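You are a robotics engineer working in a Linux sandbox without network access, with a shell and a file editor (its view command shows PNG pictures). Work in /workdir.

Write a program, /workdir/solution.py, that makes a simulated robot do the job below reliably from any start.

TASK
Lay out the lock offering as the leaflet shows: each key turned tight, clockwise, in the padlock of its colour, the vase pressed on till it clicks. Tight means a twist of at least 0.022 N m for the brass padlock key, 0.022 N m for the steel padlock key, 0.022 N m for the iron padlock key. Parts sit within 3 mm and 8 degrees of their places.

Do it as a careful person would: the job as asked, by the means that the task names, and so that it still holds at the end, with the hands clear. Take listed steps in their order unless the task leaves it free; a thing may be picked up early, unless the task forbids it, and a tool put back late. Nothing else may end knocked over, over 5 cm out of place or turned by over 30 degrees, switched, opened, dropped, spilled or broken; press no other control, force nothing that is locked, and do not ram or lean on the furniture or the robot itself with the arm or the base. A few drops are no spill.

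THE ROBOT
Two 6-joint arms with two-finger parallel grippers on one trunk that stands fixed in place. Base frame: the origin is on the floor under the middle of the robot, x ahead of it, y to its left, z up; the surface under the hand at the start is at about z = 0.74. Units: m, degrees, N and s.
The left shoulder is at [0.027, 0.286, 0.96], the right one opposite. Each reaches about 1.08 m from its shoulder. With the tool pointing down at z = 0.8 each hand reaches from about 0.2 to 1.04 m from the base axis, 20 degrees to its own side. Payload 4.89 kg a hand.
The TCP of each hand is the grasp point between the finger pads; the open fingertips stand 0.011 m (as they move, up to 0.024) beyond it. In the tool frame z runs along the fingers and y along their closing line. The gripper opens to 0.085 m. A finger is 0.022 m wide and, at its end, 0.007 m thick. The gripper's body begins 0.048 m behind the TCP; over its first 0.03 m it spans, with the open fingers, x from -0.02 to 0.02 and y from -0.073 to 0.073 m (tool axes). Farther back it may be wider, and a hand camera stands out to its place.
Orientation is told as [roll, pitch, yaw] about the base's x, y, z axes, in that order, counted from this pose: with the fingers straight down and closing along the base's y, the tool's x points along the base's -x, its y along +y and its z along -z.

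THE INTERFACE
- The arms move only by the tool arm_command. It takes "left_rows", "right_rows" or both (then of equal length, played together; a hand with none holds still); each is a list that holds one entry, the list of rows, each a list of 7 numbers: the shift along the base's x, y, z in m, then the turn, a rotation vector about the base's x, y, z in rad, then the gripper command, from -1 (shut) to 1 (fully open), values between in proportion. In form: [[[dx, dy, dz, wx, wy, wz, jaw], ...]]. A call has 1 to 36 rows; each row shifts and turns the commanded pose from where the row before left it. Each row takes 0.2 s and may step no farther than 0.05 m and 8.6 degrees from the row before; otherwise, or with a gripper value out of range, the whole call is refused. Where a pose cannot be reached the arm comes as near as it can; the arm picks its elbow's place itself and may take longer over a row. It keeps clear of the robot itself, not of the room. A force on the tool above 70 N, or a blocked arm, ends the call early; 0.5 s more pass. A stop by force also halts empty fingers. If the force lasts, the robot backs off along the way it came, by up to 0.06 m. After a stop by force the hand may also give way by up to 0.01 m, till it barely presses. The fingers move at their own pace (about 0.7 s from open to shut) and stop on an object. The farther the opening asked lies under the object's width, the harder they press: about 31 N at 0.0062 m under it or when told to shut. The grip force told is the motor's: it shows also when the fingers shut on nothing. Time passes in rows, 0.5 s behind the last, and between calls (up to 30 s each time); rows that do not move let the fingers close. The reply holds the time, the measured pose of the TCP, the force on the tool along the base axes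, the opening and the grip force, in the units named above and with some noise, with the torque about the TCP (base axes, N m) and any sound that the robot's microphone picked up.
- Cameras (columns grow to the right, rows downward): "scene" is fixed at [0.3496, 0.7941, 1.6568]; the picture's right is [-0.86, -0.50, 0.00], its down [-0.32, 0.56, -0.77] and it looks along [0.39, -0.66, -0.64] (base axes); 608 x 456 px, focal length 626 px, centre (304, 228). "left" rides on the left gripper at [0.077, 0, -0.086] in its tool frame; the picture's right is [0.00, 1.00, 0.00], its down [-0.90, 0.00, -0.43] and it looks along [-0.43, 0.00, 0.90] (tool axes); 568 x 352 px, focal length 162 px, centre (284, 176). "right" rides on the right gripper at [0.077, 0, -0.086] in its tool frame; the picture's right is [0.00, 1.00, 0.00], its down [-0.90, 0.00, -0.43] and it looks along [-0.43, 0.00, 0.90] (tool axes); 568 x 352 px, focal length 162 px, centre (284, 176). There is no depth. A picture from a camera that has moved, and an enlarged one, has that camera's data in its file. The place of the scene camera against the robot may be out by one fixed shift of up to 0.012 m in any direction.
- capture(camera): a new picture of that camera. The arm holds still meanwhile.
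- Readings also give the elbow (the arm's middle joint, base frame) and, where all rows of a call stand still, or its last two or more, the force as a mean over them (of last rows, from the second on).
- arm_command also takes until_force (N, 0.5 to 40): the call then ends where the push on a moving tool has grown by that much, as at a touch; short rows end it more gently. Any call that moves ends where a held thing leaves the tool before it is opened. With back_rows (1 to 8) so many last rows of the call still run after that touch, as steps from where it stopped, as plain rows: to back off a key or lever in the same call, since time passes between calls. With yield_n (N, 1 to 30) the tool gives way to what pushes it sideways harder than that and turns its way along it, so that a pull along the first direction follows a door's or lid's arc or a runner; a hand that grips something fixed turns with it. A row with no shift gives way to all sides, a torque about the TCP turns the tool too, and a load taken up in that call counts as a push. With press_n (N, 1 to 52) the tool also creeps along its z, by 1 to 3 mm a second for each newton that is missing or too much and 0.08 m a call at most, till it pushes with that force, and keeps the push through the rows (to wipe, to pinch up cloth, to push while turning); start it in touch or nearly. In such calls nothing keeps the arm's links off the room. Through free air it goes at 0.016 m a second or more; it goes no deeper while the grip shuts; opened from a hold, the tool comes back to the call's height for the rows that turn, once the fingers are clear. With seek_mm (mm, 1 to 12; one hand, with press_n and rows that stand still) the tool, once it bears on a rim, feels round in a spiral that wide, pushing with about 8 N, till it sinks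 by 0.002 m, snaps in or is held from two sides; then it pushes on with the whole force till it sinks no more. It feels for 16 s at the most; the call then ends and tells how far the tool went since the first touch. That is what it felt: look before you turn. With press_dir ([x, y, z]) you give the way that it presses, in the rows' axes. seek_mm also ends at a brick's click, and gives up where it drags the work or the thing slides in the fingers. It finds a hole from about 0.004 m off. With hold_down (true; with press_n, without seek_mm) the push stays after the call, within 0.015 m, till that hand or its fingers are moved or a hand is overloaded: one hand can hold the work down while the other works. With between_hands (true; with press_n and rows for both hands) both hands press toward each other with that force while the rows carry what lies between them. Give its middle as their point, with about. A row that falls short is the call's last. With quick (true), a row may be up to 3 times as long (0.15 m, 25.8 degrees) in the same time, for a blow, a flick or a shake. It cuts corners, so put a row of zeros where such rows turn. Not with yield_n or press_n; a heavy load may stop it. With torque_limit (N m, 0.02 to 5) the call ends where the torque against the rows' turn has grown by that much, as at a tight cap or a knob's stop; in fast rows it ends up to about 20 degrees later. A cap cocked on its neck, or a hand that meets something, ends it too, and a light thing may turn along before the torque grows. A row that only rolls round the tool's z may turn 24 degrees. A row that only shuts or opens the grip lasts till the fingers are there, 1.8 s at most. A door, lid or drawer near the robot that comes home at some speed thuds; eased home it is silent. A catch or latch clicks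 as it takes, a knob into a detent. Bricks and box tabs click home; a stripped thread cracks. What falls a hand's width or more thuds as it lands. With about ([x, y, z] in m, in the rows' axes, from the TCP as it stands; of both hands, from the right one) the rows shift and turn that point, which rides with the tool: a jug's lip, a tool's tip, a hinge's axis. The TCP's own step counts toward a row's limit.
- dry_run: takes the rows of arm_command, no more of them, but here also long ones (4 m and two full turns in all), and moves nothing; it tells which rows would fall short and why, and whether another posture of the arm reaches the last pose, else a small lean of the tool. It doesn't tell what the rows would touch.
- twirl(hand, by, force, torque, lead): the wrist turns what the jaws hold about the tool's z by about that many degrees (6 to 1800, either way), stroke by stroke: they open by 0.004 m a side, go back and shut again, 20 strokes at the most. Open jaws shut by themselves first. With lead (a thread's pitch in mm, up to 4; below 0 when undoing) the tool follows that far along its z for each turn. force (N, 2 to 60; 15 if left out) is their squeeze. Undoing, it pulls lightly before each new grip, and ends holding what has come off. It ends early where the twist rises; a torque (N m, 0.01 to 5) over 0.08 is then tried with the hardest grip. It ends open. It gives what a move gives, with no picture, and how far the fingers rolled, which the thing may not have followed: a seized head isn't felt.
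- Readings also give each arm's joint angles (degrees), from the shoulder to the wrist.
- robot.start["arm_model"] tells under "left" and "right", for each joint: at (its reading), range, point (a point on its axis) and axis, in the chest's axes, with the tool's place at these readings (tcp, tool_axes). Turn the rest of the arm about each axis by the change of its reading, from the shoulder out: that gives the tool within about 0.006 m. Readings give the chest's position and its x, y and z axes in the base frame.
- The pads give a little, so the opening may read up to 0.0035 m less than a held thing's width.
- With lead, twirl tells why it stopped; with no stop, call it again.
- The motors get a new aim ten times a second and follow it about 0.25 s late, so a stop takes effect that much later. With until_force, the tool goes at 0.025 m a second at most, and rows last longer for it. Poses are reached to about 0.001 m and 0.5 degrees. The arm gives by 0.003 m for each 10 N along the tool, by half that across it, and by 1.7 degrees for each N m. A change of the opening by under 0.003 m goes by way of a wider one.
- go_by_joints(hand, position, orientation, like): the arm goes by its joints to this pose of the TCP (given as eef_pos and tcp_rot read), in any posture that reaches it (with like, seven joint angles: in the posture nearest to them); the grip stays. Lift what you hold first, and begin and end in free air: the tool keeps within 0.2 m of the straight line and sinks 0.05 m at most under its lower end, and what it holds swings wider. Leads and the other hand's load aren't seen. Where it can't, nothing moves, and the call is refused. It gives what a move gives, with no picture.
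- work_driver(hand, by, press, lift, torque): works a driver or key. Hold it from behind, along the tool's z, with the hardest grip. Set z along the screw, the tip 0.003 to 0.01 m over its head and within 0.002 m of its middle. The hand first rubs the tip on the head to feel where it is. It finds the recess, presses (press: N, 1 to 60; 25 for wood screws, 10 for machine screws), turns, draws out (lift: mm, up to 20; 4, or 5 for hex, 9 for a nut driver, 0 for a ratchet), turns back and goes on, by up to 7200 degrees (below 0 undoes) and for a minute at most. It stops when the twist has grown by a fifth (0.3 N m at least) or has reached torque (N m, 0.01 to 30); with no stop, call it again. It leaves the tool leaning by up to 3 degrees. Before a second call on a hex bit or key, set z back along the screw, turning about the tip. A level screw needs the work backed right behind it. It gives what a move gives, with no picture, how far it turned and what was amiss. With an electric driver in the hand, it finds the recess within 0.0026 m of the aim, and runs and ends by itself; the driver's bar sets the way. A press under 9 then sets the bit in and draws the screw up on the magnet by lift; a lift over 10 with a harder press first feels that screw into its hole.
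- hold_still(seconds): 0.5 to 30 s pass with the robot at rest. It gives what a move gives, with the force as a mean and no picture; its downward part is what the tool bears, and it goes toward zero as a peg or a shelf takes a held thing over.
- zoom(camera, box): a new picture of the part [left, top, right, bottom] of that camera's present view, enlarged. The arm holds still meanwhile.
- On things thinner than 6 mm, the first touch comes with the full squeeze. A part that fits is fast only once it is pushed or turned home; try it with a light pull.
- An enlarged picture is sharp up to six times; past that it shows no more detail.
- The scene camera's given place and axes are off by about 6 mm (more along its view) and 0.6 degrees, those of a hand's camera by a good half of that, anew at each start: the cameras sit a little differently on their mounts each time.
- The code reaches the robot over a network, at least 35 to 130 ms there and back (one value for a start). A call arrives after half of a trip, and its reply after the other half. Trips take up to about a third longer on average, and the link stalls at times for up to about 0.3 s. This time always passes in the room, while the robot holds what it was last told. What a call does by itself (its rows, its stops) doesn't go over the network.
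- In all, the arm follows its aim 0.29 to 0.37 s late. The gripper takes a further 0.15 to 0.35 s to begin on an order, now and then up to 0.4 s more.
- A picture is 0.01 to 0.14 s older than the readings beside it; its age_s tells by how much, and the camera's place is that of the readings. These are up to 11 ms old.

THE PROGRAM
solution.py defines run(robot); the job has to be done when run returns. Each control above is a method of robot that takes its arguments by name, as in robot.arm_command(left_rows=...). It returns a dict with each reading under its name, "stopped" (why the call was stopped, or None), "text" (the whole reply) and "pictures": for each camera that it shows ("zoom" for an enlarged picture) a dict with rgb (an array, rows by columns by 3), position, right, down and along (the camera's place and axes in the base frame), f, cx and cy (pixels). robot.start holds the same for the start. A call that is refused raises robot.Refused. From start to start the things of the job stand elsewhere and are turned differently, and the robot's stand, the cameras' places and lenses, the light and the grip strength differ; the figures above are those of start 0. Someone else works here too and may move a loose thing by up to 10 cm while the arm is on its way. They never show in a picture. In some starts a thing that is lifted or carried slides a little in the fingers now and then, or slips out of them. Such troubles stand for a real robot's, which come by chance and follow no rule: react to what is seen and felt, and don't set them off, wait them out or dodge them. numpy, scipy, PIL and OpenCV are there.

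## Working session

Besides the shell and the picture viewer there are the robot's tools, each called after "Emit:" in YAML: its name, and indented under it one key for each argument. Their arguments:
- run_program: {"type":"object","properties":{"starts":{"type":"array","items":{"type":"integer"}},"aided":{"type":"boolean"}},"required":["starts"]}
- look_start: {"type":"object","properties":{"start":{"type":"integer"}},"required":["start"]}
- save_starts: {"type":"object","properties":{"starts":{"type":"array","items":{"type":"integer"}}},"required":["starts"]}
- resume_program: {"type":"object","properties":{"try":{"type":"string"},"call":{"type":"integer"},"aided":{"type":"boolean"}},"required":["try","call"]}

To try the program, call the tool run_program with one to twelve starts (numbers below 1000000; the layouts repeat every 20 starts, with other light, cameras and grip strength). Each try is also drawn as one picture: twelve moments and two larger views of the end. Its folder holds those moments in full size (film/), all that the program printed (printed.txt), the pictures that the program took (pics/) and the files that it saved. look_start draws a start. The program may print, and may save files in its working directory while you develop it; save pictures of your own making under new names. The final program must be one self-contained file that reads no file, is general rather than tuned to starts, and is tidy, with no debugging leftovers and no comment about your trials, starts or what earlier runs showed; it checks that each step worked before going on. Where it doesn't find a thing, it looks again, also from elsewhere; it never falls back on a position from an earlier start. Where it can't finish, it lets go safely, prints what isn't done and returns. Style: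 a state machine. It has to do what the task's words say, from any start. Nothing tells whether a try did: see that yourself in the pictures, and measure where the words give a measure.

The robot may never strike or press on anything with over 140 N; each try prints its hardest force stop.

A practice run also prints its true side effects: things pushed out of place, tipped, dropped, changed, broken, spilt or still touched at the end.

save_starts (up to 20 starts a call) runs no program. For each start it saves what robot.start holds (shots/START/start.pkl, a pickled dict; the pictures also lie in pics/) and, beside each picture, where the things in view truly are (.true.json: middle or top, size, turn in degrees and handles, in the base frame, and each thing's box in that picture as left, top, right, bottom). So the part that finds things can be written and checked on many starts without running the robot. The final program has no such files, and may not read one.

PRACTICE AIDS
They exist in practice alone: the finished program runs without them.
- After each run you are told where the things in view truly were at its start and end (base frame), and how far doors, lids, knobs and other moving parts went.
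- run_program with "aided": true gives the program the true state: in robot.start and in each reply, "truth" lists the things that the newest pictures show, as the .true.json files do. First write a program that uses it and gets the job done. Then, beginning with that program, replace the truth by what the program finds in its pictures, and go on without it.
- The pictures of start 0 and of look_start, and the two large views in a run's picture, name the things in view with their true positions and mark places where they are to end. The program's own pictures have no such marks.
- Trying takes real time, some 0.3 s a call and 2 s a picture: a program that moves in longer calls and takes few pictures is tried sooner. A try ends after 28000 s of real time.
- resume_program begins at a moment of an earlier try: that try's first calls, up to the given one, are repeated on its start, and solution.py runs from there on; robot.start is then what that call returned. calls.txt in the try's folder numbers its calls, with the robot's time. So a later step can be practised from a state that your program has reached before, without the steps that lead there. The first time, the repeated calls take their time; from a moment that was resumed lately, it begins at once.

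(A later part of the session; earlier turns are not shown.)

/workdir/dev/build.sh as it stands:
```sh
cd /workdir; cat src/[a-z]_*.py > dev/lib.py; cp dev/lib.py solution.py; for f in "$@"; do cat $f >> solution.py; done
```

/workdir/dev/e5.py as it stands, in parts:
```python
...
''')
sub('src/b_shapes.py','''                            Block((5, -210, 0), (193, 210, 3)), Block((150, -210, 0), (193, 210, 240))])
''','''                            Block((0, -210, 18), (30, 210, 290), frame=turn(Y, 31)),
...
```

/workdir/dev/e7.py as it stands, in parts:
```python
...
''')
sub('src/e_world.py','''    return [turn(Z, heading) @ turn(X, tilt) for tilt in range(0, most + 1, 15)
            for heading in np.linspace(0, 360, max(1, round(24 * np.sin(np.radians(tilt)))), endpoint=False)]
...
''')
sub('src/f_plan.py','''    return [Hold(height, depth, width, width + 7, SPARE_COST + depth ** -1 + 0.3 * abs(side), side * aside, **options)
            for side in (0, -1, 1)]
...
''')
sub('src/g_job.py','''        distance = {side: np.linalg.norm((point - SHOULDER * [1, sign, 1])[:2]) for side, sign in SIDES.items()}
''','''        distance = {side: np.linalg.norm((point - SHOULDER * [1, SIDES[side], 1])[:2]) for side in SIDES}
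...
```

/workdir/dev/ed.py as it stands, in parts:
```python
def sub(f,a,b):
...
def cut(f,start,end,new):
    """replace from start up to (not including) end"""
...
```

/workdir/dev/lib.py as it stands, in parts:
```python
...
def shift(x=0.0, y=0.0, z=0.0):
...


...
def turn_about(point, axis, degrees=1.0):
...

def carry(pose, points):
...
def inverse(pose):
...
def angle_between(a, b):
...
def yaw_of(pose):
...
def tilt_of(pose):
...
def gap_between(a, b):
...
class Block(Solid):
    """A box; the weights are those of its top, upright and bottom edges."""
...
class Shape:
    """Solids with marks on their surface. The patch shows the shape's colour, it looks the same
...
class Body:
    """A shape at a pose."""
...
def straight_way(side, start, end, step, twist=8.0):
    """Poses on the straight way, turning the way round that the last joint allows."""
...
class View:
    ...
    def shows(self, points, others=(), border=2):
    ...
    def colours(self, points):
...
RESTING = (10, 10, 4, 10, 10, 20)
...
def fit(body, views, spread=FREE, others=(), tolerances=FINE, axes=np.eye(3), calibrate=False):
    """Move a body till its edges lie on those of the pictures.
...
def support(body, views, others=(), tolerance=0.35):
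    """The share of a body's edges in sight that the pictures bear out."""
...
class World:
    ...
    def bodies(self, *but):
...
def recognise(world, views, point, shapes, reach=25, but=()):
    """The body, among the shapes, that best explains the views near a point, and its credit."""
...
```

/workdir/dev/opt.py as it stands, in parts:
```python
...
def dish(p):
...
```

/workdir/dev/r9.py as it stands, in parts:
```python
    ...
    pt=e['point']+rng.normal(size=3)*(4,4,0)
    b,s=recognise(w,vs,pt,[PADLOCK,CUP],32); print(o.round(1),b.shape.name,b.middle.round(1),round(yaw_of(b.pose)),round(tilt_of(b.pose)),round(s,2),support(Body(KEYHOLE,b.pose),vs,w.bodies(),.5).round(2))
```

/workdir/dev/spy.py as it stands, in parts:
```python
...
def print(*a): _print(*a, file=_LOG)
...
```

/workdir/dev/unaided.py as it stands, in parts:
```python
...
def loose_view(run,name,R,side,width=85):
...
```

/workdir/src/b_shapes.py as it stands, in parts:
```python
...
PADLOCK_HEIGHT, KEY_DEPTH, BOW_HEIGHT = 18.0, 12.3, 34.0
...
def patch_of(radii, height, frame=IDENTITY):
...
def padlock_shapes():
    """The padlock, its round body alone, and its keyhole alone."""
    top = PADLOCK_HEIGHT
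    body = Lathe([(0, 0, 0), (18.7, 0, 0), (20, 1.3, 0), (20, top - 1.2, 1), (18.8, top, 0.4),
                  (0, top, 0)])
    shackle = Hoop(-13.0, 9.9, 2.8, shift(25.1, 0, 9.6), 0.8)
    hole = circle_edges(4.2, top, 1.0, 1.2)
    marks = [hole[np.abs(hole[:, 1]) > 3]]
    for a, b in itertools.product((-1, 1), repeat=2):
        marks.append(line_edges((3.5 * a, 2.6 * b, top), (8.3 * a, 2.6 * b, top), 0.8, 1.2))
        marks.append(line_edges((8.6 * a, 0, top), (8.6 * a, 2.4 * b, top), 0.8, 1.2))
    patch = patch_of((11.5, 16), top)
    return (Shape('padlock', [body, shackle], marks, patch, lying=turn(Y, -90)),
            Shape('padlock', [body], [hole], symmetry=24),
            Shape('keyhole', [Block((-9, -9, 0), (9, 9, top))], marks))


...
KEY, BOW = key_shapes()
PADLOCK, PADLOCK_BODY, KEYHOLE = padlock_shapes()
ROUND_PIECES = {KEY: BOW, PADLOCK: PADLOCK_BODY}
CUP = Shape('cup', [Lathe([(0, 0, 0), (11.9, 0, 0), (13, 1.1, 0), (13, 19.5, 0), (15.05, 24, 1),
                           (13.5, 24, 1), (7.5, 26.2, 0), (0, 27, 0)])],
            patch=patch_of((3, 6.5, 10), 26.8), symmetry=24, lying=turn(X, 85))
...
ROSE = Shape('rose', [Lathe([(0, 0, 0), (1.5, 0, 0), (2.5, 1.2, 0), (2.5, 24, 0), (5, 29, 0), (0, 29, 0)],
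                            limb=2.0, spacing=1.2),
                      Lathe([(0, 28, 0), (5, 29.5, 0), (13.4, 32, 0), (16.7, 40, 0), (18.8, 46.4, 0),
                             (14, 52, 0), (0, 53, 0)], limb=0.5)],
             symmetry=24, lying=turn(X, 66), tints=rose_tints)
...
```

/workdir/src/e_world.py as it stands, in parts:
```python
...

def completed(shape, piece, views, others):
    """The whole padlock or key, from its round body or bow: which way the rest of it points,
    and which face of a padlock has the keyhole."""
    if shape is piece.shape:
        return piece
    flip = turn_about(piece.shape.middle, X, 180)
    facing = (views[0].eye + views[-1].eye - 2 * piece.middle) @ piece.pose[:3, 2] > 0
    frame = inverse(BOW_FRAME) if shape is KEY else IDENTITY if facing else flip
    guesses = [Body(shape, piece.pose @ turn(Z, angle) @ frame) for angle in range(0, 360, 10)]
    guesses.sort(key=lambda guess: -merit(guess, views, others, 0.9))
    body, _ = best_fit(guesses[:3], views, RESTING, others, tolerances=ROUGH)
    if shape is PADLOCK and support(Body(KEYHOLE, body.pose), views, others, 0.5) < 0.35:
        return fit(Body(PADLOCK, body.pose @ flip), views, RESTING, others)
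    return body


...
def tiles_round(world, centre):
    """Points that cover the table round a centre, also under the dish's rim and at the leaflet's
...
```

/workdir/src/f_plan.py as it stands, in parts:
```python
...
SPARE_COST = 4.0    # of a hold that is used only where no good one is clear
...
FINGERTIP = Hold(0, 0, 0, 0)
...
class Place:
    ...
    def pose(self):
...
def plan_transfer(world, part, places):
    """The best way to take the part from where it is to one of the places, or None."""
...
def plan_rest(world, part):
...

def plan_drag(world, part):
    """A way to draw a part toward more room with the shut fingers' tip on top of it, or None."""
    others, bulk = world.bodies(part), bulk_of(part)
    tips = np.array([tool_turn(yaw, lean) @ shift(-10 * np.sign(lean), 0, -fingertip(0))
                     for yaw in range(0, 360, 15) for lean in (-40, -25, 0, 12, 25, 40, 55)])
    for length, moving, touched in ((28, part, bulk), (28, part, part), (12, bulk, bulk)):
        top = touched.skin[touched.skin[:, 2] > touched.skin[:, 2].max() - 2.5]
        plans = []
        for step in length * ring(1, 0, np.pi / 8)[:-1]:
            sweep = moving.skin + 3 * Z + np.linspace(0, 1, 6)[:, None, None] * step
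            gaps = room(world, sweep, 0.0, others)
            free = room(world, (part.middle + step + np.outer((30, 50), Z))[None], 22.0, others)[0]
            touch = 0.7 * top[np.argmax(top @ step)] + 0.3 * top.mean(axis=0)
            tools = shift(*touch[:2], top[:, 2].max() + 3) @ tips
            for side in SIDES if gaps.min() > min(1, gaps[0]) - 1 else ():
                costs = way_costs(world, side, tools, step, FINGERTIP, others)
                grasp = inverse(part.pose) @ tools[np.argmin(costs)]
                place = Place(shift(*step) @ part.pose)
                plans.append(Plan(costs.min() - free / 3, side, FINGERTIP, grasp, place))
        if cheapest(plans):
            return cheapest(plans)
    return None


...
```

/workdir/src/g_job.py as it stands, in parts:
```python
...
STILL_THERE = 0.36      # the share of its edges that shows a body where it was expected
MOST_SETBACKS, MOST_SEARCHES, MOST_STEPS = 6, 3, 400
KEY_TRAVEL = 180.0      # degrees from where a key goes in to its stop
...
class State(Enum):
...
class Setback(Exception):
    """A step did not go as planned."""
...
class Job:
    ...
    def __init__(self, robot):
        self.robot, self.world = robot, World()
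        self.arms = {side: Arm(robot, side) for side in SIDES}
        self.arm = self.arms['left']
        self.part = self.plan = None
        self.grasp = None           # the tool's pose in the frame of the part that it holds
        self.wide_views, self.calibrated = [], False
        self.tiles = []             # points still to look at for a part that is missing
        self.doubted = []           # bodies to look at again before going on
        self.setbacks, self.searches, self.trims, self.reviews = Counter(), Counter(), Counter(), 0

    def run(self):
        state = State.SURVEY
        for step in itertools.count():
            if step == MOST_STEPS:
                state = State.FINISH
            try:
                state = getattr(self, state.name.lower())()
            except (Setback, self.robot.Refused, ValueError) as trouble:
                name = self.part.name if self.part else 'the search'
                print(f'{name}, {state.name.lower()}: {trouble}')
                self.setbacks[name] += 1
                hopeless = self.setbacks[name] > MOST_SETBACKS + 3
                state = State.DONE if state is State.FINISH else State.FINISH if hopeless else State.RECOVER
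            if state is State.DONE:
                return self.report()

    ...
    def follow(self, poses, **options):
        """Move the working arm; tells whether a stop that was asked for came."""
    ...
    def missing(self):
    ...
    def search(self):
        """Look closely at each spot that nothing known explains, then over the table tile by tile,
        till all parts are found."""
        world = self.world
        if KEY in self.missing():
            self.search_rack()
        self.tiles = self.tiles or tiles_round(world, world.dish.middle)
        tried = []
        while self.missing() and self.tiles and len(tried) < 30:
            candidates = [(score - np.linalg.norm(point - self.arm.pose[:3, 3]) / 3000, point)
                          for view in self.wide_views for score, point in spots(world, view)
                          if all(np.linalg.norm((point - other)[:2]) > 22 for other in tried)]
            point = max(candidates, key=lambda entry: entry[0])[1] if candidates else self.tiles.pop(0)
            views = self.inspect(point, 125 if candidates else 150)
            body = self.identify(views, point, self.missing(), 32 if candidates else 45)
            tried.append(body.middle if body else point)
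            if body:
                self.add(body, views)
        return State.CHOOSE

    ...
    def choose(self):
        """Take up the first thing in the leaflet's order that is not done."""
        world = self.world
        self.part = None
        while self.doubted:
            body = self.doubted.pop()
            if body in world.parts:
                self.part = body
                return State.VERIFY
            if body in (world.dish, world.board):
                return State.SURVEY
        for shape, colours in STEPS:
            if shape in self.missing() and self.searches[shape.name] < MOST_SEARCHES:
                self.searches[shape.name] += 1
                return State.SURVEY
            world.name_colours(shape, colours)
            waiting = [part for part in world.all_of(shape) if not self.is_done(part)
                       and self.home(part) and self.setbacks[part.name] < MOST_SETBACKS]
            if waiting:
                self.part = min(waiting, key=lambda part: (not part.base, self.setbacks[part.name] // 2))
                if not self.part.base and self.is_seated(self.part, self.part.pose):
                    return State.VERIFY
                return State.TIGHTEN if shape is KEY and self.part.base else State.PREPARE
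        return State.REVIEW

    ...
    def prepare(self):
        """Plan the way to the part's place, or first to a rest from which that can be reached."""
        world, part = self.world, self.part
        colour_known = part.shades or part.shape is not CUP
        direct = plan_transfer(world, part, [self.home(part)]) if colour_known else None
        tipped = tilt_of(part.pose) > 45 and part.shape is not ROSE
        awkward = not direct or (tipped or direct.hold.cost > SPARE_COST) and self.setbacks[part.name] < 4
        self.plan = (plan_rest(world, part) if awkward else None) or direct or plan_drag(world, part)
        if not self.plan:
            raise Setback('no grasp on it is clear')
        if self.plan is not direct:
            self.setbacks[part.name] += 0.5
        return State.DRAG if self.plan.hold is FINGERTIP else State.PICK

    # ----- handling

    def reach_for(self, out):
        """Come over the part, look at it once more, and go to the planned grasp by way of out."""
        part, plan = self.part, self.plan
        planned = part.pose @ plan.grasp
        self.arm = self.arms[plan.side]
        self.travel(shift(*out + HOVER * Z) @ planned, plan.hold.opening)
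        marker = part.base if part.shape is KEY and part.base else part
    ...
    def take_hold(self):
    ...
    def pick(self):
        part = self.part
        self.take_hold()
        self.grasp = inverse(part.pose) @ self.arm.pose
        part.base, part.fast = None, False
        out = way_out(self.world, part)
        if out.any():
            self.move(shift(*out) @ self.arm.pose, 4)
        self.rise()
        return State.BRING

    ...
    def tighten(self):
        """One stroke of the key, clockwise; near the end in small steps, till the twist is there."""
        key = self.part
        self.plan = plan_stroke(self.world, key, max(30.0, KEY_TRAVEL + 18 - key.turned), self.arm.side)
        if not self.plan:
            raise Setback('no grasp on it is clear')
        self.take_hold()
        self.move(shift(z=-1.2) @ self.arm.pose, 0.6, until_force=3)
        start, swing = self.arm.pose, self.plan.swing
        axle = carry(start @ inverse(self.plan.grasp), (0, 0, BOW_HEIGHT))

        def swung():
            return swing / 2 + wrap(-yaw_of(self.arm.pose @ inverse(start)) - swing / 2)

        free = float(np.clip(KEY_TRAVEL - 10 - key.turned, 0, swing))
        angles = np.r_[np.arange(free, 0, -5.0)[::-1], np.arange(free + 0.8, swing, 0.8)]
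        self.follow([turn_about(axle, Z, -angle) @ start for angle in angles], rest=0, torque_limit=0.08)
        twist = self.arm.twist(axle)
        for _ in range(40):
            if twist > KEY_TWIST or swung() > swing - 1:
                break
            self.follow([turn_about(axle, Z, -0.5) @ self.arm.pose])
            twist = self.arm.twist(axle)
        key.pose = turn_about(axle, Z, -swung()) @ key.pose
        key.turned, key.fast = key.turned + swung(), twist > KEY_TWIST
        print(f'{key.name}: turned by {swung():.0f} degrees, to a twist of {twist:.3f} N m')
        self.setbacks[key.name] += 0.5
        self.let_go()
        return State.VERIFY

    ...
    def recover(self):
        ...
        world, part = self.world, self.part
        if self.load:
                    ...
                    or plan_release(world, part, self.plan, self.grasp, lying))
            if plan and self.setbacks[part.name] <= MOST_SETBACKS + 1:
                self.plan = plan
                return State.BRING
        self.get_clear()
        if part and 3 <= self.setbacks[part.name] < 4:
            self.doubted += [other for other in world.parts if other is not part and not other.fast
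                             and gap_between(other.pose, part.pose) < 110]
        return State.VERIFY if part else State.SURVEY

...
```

View /workdir/v/m1.png

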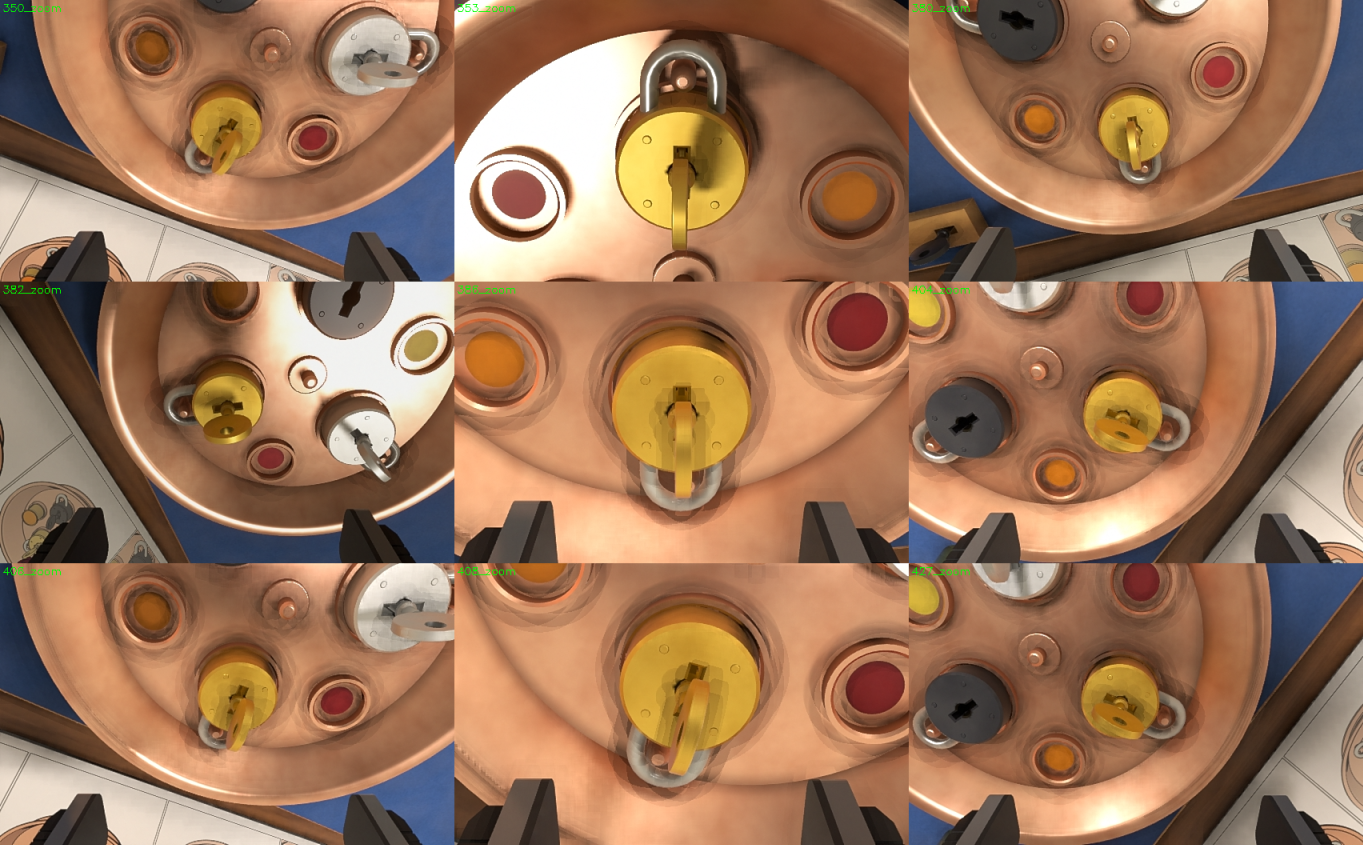

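```bash
cd /workdir/dev; cat ed.py; cat > e8.py <<'E'
from ed import *
sub('b_shapes.py','"""The padlock, its round body alone, and its keyhole alone."""','"""The padlock and its round body alone."""')
sub('b_shapes.py',"""            Shape('padlock', [body], [hole], symmetry=24),
            Shape('keyhole', [Block((-9, -9, 0), (9, 9, top))], marks))
""","""            Shape('padlock', [body], [hole], symmetry=24))
""")
sub('b_shapes.py','PADLOCK, PADLOCK_BODY, KEYHOLE = padlock_shapes()','PADLOCK, PADLOCK_BODY = padlock_shapes()')
sub('e_world.py','''def completed(shape''','''def keyhole_shade(pose, views, others):
    """How light the middle of a padlock's face is against the rest of it: about 0 at a keyhole,
    1 on a plain back, and a half where no view shows that face."""
    patches = [carry(pose, patch) for patch in (patch_of((1, 2.5, 4), PADLOCK_HEIGHT), PADLOCK.patch)]
    shades = []
    for view in views:
        middle, rest = (patch[view.shows(patch, others)] for patch in patches)
        if min(len(middle), len(rest)) > 10 and angle_between(view.eye - middle[0], pose[:3, 2]) < 72:
            shades.append(np.percentile(view.colours(middle).sum(axis=1), 15)
                          / (np.percentile(view.colours(rest).sum(axis=1), 30) + 1))
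    return np.mean(shades or [0.5])


def completed(shape''')
sub('e_world.py','''    if shape is PADLOCK and support(Body(KEYHOLE, body.pose), views, others, 0.5) < 0.35:
        return fit(Body(PADLOCK, body.pose @ flip), views, RESTING, others)
    return body
''','''    flipped = Body(shape, body.pose @ flip)
    if shape is PADLOCK and keyhole_shade(flipped.pose, views, others) < keyhole_shade(body.pose, views, others):
        return fit(flipped, views, RESTING, others)
    return body
''')
sub('g_job.py','MOST_SETBACKS, MOST_SEARCHES, MOST_STEPS = 6, 3, 400','MOST_TRIES, MOST_SETBACKS, MOST_SEARCHES, MOST_STEPS = 18, 24, 5, 600')
sub('g_job.py','''        self.setbacks, self.searches, self.trims, self.reviews = Counter(), Counter(), Counter(), 0
''','''        self.tries, self.setbacks, self.searches, self.trims = Counter(), Counter(), Counter(), Counter()
        self.detours = self.reviews = 0
''')
sub('g_job.py','self.setbacks[name] > MOST_SETBACKS + 3','self.setbacks[name] > MOST_SETBACKS')
sub('g_job.py','''        """Look closely at each spot that nothing known explains, then over the table tile by tile,
        till all parts are found."""''','''        """Look closely at each spot that nothing known explains, then at the tiles that are left,
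        till all parts are found."""''')
sub('g_job.py','''        self.tiles = self.tiles or tiles_round(world, world.dish.middle)
        tried = []
        while self.missing() and self.tiles and len(tried) < 30:
''','''        tried = []
        while self.missing() and len(tried) < 30:
''')
sub('g_job.py','''            point = max(candidates''','''            if not candidates and not self.tiles:
                break
            point = max(candidates''')
sub('g_job.py','''            if shape in self.missing() and self.searches[shape.name] < MOST_SEARCHES:
                self.searches[shape.name] += 1
                return State.SURVEY
''','''            for lost in self.missing():
                if self.searches[lost.name] < (MOST_SEARCHES if lost is shape else 2):
                    self.searches[lost.name] += 1
                    self.tiles = self.tiles or tiles_round(world, world.dish.middle)
                    return State.SURVEY
''')
sub('g_job.py','and self.home(part) and self.setbacks[part.name] < MOST_SETBACKS]','and self.home(part) and self.tries[part.name] < MOST_TRIES]')
sub('g_job.py','''                self.part = min(waiting, key=lambda part: (not part.base, self.setbacks[part.name] // 2))
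''','''                self.part = min(waiting, key=lambda part: (not part.base, self.tries[part.name] // 3))
                self.tries[self.part.name] += 1
''')
cut('g_job.py','''        """Plan the way to the part's place, or first''','''    # ----- handling''','''        """Plan the way to the part's place. Failing that, plan to bring it to a rest from which that
        can be reached, to set aside what lies by it or by its place, or to drag it free."""
        world, part, home = self.world, self.part, self.home(self.part)
        tries, colour_known = self.tries[part.name], part.shades or part.shape is not CUP
        direct = plan_transfer(world, part, [home]) if colour_known else None
        tipped = tilt_of(part.pose) > 45 and part.shape is not ROSE
        awkward = not direct or (tipped or direct.hold.cost > SPARE_COST) and tries < 7
        self.plan = (plan_rest(world, part) if awkward else None) or direct
        if not self.plan or tries > 4:
            self.part, self.plan = plan_clearing(world, part, home) or (part, self.plan)
        self.plan = self.plan or plan_drag(world, part)
        if not self.plan:
            raise Setback('no grasp on it is clear')
        return State.DRAG if self.plan.hold is FINGERTIP else State.PICK

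''')
sub('g_job.py','''        part.base, part.fast = None, False
        out =''','''        part.base, part.fast, self.detours = None, False, 0
        out =''')
sub('g_job.py','''        self.setbacks[key.name] += 0.5
''','')
sub('g_job.py','''        self.take_hold()
        start, end = self.arm.pose, place.pose @ inverse(part.pose) @ self.arm.pose
        self.follow(straight_way(self.arm.side, start, shift(z=0.5) @ end, 0.5, 1.5))
''','''        correction = shift(z=0.5) @ place.pose @ inverse(part.pose)
        self.take_hold()
        self.follow(straight_way(self.arm.side, self.arm.pose, correction @ self.arm.pose, 0.5, 1.5))
''')
sub('g_job.py','''            if plan and self.setbacks[part.name] <= MOST_SETBACKS + 1:
                self.plan = plan
''','''            if plan and self.detours < 3:
                self.plan, self.detours = plan, self.detours + 1
''')
sub('g_job.py','if part and 3 <= self.setbacks[part.name] < 4:','if part and self.setbacks[part.name] % 3 == 2:')
sub('g_job.py','and gap_between(other.pose, part.pose) < 110]','and gap_between(other.pose, part.pose) < 160]')
sub('f_plan.py','''def plan_drag(world''','''def plan_clearing(world, part, place):
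    """A loose part that lies by the part or its place, with a way to set it aside; or None."""
    for other in world.parts:
        racked = other.shape is KEY and tilt_of(other.pose) < 20
        nearest = np.linalg.norm(other.middle - (part.middle, place.pose[:3, 3]), axis=1).min()
        if other is not part and not other.base and not racked and nearest < 65:
            plan = plan_rest(world, other)
            if plan:
                return other, plan
    return None


def plan_drag(world''')
E
python3 e8.py; cd ..; sh dev/build.sh dev/spy.py; python3 dev/lint.py; sed -n '/def choose/,/return State.REVIEW/p' src/g_job.py
```

```text
def sub(f,a,b):
    f='/workdir/'+f; s=open(f).read(); assert s.count(a)==1,(f,s.count(a),a); open(f,'w').write(s.replace(a,b))
def cut(f,start,end,new):
    """replace from start up to (not including) end"""
    f='/workdir/'+f; s=open(f).read(); assert s.count(start)==1,(f,s.count(start),start); i=s.index(start); j=s.index(end,i+1) if end else len(s); open(f,'w').write(s[:i]+new+s[j:])
unused local local_edges eye
unused survey 1801
unused verify 1895
unused choose 1958
unused prepare 2021
unused pick 2067
unused drag 2078
unused bring 2089
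unused tighten 2145
unused straighten 2175
unused recover 2188
unused review 2217
unused finish 2237
2245 lines; >110: 0 >120: []
    def choose(self):
        """Take up the first thing in the leaflet's order that is not done."""
        world = self.world
        self.part = None
        while self.doubted:
            body = self.doubted.pop()
            if body in world.parts:
                self.part = body
                return State.VERIFY
            if body in (world.dish, world.board):
                return State.SURVEY
        for shape, colours in STEPS:
            if shape in self.missing() and self.searches[shape.name] < MOST_SEARCHES:
                self.searches[shape.name] += 1
                return State.SURVEY
            world.name_colours(shape, colours)
            waiting = [part for part in world.all_of(shape) if not self.is_done(part)
                       and self.home(part) and self.setbacks[part.name] < MOST_SETBACKS]
            if waiting:
                self.part = min(waiting, key=lambda part: (not part.base, self.setbacks[part.name] // 2))
                if not self.part.base and self.is_seated(self.part, self.part.pose):
                    return State.VERIFY
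                return State.TIGHTEN if shape is KEY and self.part.base else State.PREPARE
        return State.REVIEWTraceback (most recent call last):
  File "/workdir/dev/e8.py", line 2, in <module>
    sub('b_shapes.py','"""The padlock, its round body alone, and its keyhole alone."""','"""The padlock and its round body alone."""')
    ~~~^^^^^^^^^^^^^^^^^^^^^^^^^^^^^^^^^^^^^^^^^^^^^^^^^^^^^^^^^^^^^^^^^^^^^^^^^^^^^^^^^^^^^^^^^^^^^^^^^^^^^^^^^^^^^^^^^^^^^^^^^^^^^^^
  File "/workdir/dev/ed.py", line 2, in sub
    f='/workdir/'+f; s=open(f).read(); assert s.count(a)==1,(f,s.count(a),a); open(f,'w').write(s.replace(a,b))
                       ~~~~^^^
FileNotFoundError: [Errno 2] No such file or directory: '/workdir/b_shapes.py'
```

```bash
cd /workdir/dev; sed -i -E "s/(sub|cut)\('([a-g]_)/\1('src\/\2/" e8.py; python3 e8.py; cd ..; sh dev/build.sh dev/spy.py; python3 dev/lint.py | tail -3; awk 'length>110' dev/lib.py; cd dev; sed -i 's/support(Body(KEYHOLE,b.pose),vs,w.bodies(),.5).round(2)/keyhole_shade(b.pose,vs,w.bodies()).round(2)/' r9.py; cat >> r9.py <<'E'
for pair,pt in ((('193','195'),(572,20,760)),(('212','214'),(572,20,760)),(('166','168'),(575,40,760)),(('269','271'),(570,40,760)),(('281','283'),(570,45,760))):
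  for side in ('left','right'):
    vs=[loose_view('029_start165',n+'_zoom',R,side) for n in pair]
    b,s=recognise(w,vs,np.array(pt,float),[PADLOCK],45)
    if b: print(pair,side,b.middle.round(1),round(yaw_of(b.pose)),round(tilt_of(b.pose)),round(s,2),keyhole_shade(b.pose,vs,w.bodies()).round(2),keyhole_shade(b.pose@turn_about(PADLOCK.middle,X,180),vs,w.bodies()).round(2))
E
OMP_NUM_THREADS=1 python3 r9.py | tail -14
```

```text
unused review 2248
unused finish 2268
2276 lines; >110: 1 >120: []
    if shape is PADLOCK and keyhole_shade(flipped.pose, views, others) < keyhole_shade(body.pose, views, others):
[ 1.  -1.1  2.1] padlock [532.2  46.1 749. ] 118 0 0.44 0.1
[-2.1  0.4 -0.9] padlock [528.4  48.9 749. ] 114 0 0.66 0.12
[-3.5  1.8  0.5] padlock [527.4  50.3 749. ] 114 0 0.64 0.09
[-0.4  0.1 -1.3] padlock [530.3  48.5 746.5] 114 1 0.62 0.12
[-0.8 -0.4  2.7] padlock [530.   48.  749.1] 114 0 0.69 0.09
[ 0.9 -0.2 -2.2] padlock [532.1  48.3 746.4] 115 1 0.46 0.11
[-0.7  2.1  0.5] padlock [529.5  50.5 749. ] 114 0 0.65 0.12
('193', '195') left [566.7  -4.9 749.5] 157 179 0.64 0.5 0.98
('193', '195') right [570.2  -1.8 754.2] -97 162 0.32 0.5 1.0
('212', '214') left [559.5 -24.1 749.2] -40 179 0.66 0.5 0.99
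('269', '271') left [553.1  41.1 768.7] 20 88 0.58 0.38 0.5
('269', '271') right [554.2  44.8 768.7] 19 88 0.47 0.28 0.5
('281', '283') left [575.6  46.3 749. ] 15 0 0.63 0.07 0.5
('281', '283') right [575.7  49.8 749. ] 15 0 0.37 0.11 0.5
```

```bash
cd /workdir/dev; cat > e9.py <<'E'
from ed import *
sub('src/e_world.py','''    1 on a plain back, and a half where no view shows that face."""''','''    1 on a plain back, and in between where no view shows that face."""''')
sub('src/e_world.py','shades or [0.5]','shades or [0.7]')
sub('src/e_world.py','''    flipped = Body(shape, body.pose @ flip)
    if shape is PADLOCK and keyhole_shade(flipped.pose, views, others) < keyhole_shade(body.pose, views, others):
        return fit(flipped, views, RESTING, others)
''','''    faces = body.pose, body.pose @ flip
    if shape is PADLOCK and np.argmin([keyhole_shade(face, views, others) for face in faces]):
        return fit(Body(shape, faces[1]), views, RESTING, others)
''')
E
python3 e9.py; cd ..; sh dev/build.sh dev/spy.py; python3 dev/lint.py | tail -1; cd dev; grep -l KEYHOLE *.py; (time OMP_NUM_THREADS=1 python3 r3.py) 2>&1 | tail -8
```

```text
2276 lines; >110: 0 >120: []
clean_029.py
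e8.py
r10.py
t6.py
70 55 [0.25 0.28 0.33 0.36 0.36 0.36 0.38 0.38 0.39 0.39 0.39 0.4  0.4  0.41
 0.42 0.42 0.43 0.44 0.44 0.45 0.45 0.46 0.47 0.47 0.47 0.5  0.54 0.54
 0.56 0.56 0.57 0.59 0.6  0.6  0.61 0.61 0.63 0.64 0.65 0.65 0.65 0.66
 0.66 0.67 0.68 0.68 0.7  0.71 0.73 0.73 0.74 0.74 0.78 0.79 0.83]

real	1m3.176s
user	2m1.810s
sys	0m0.780s
```

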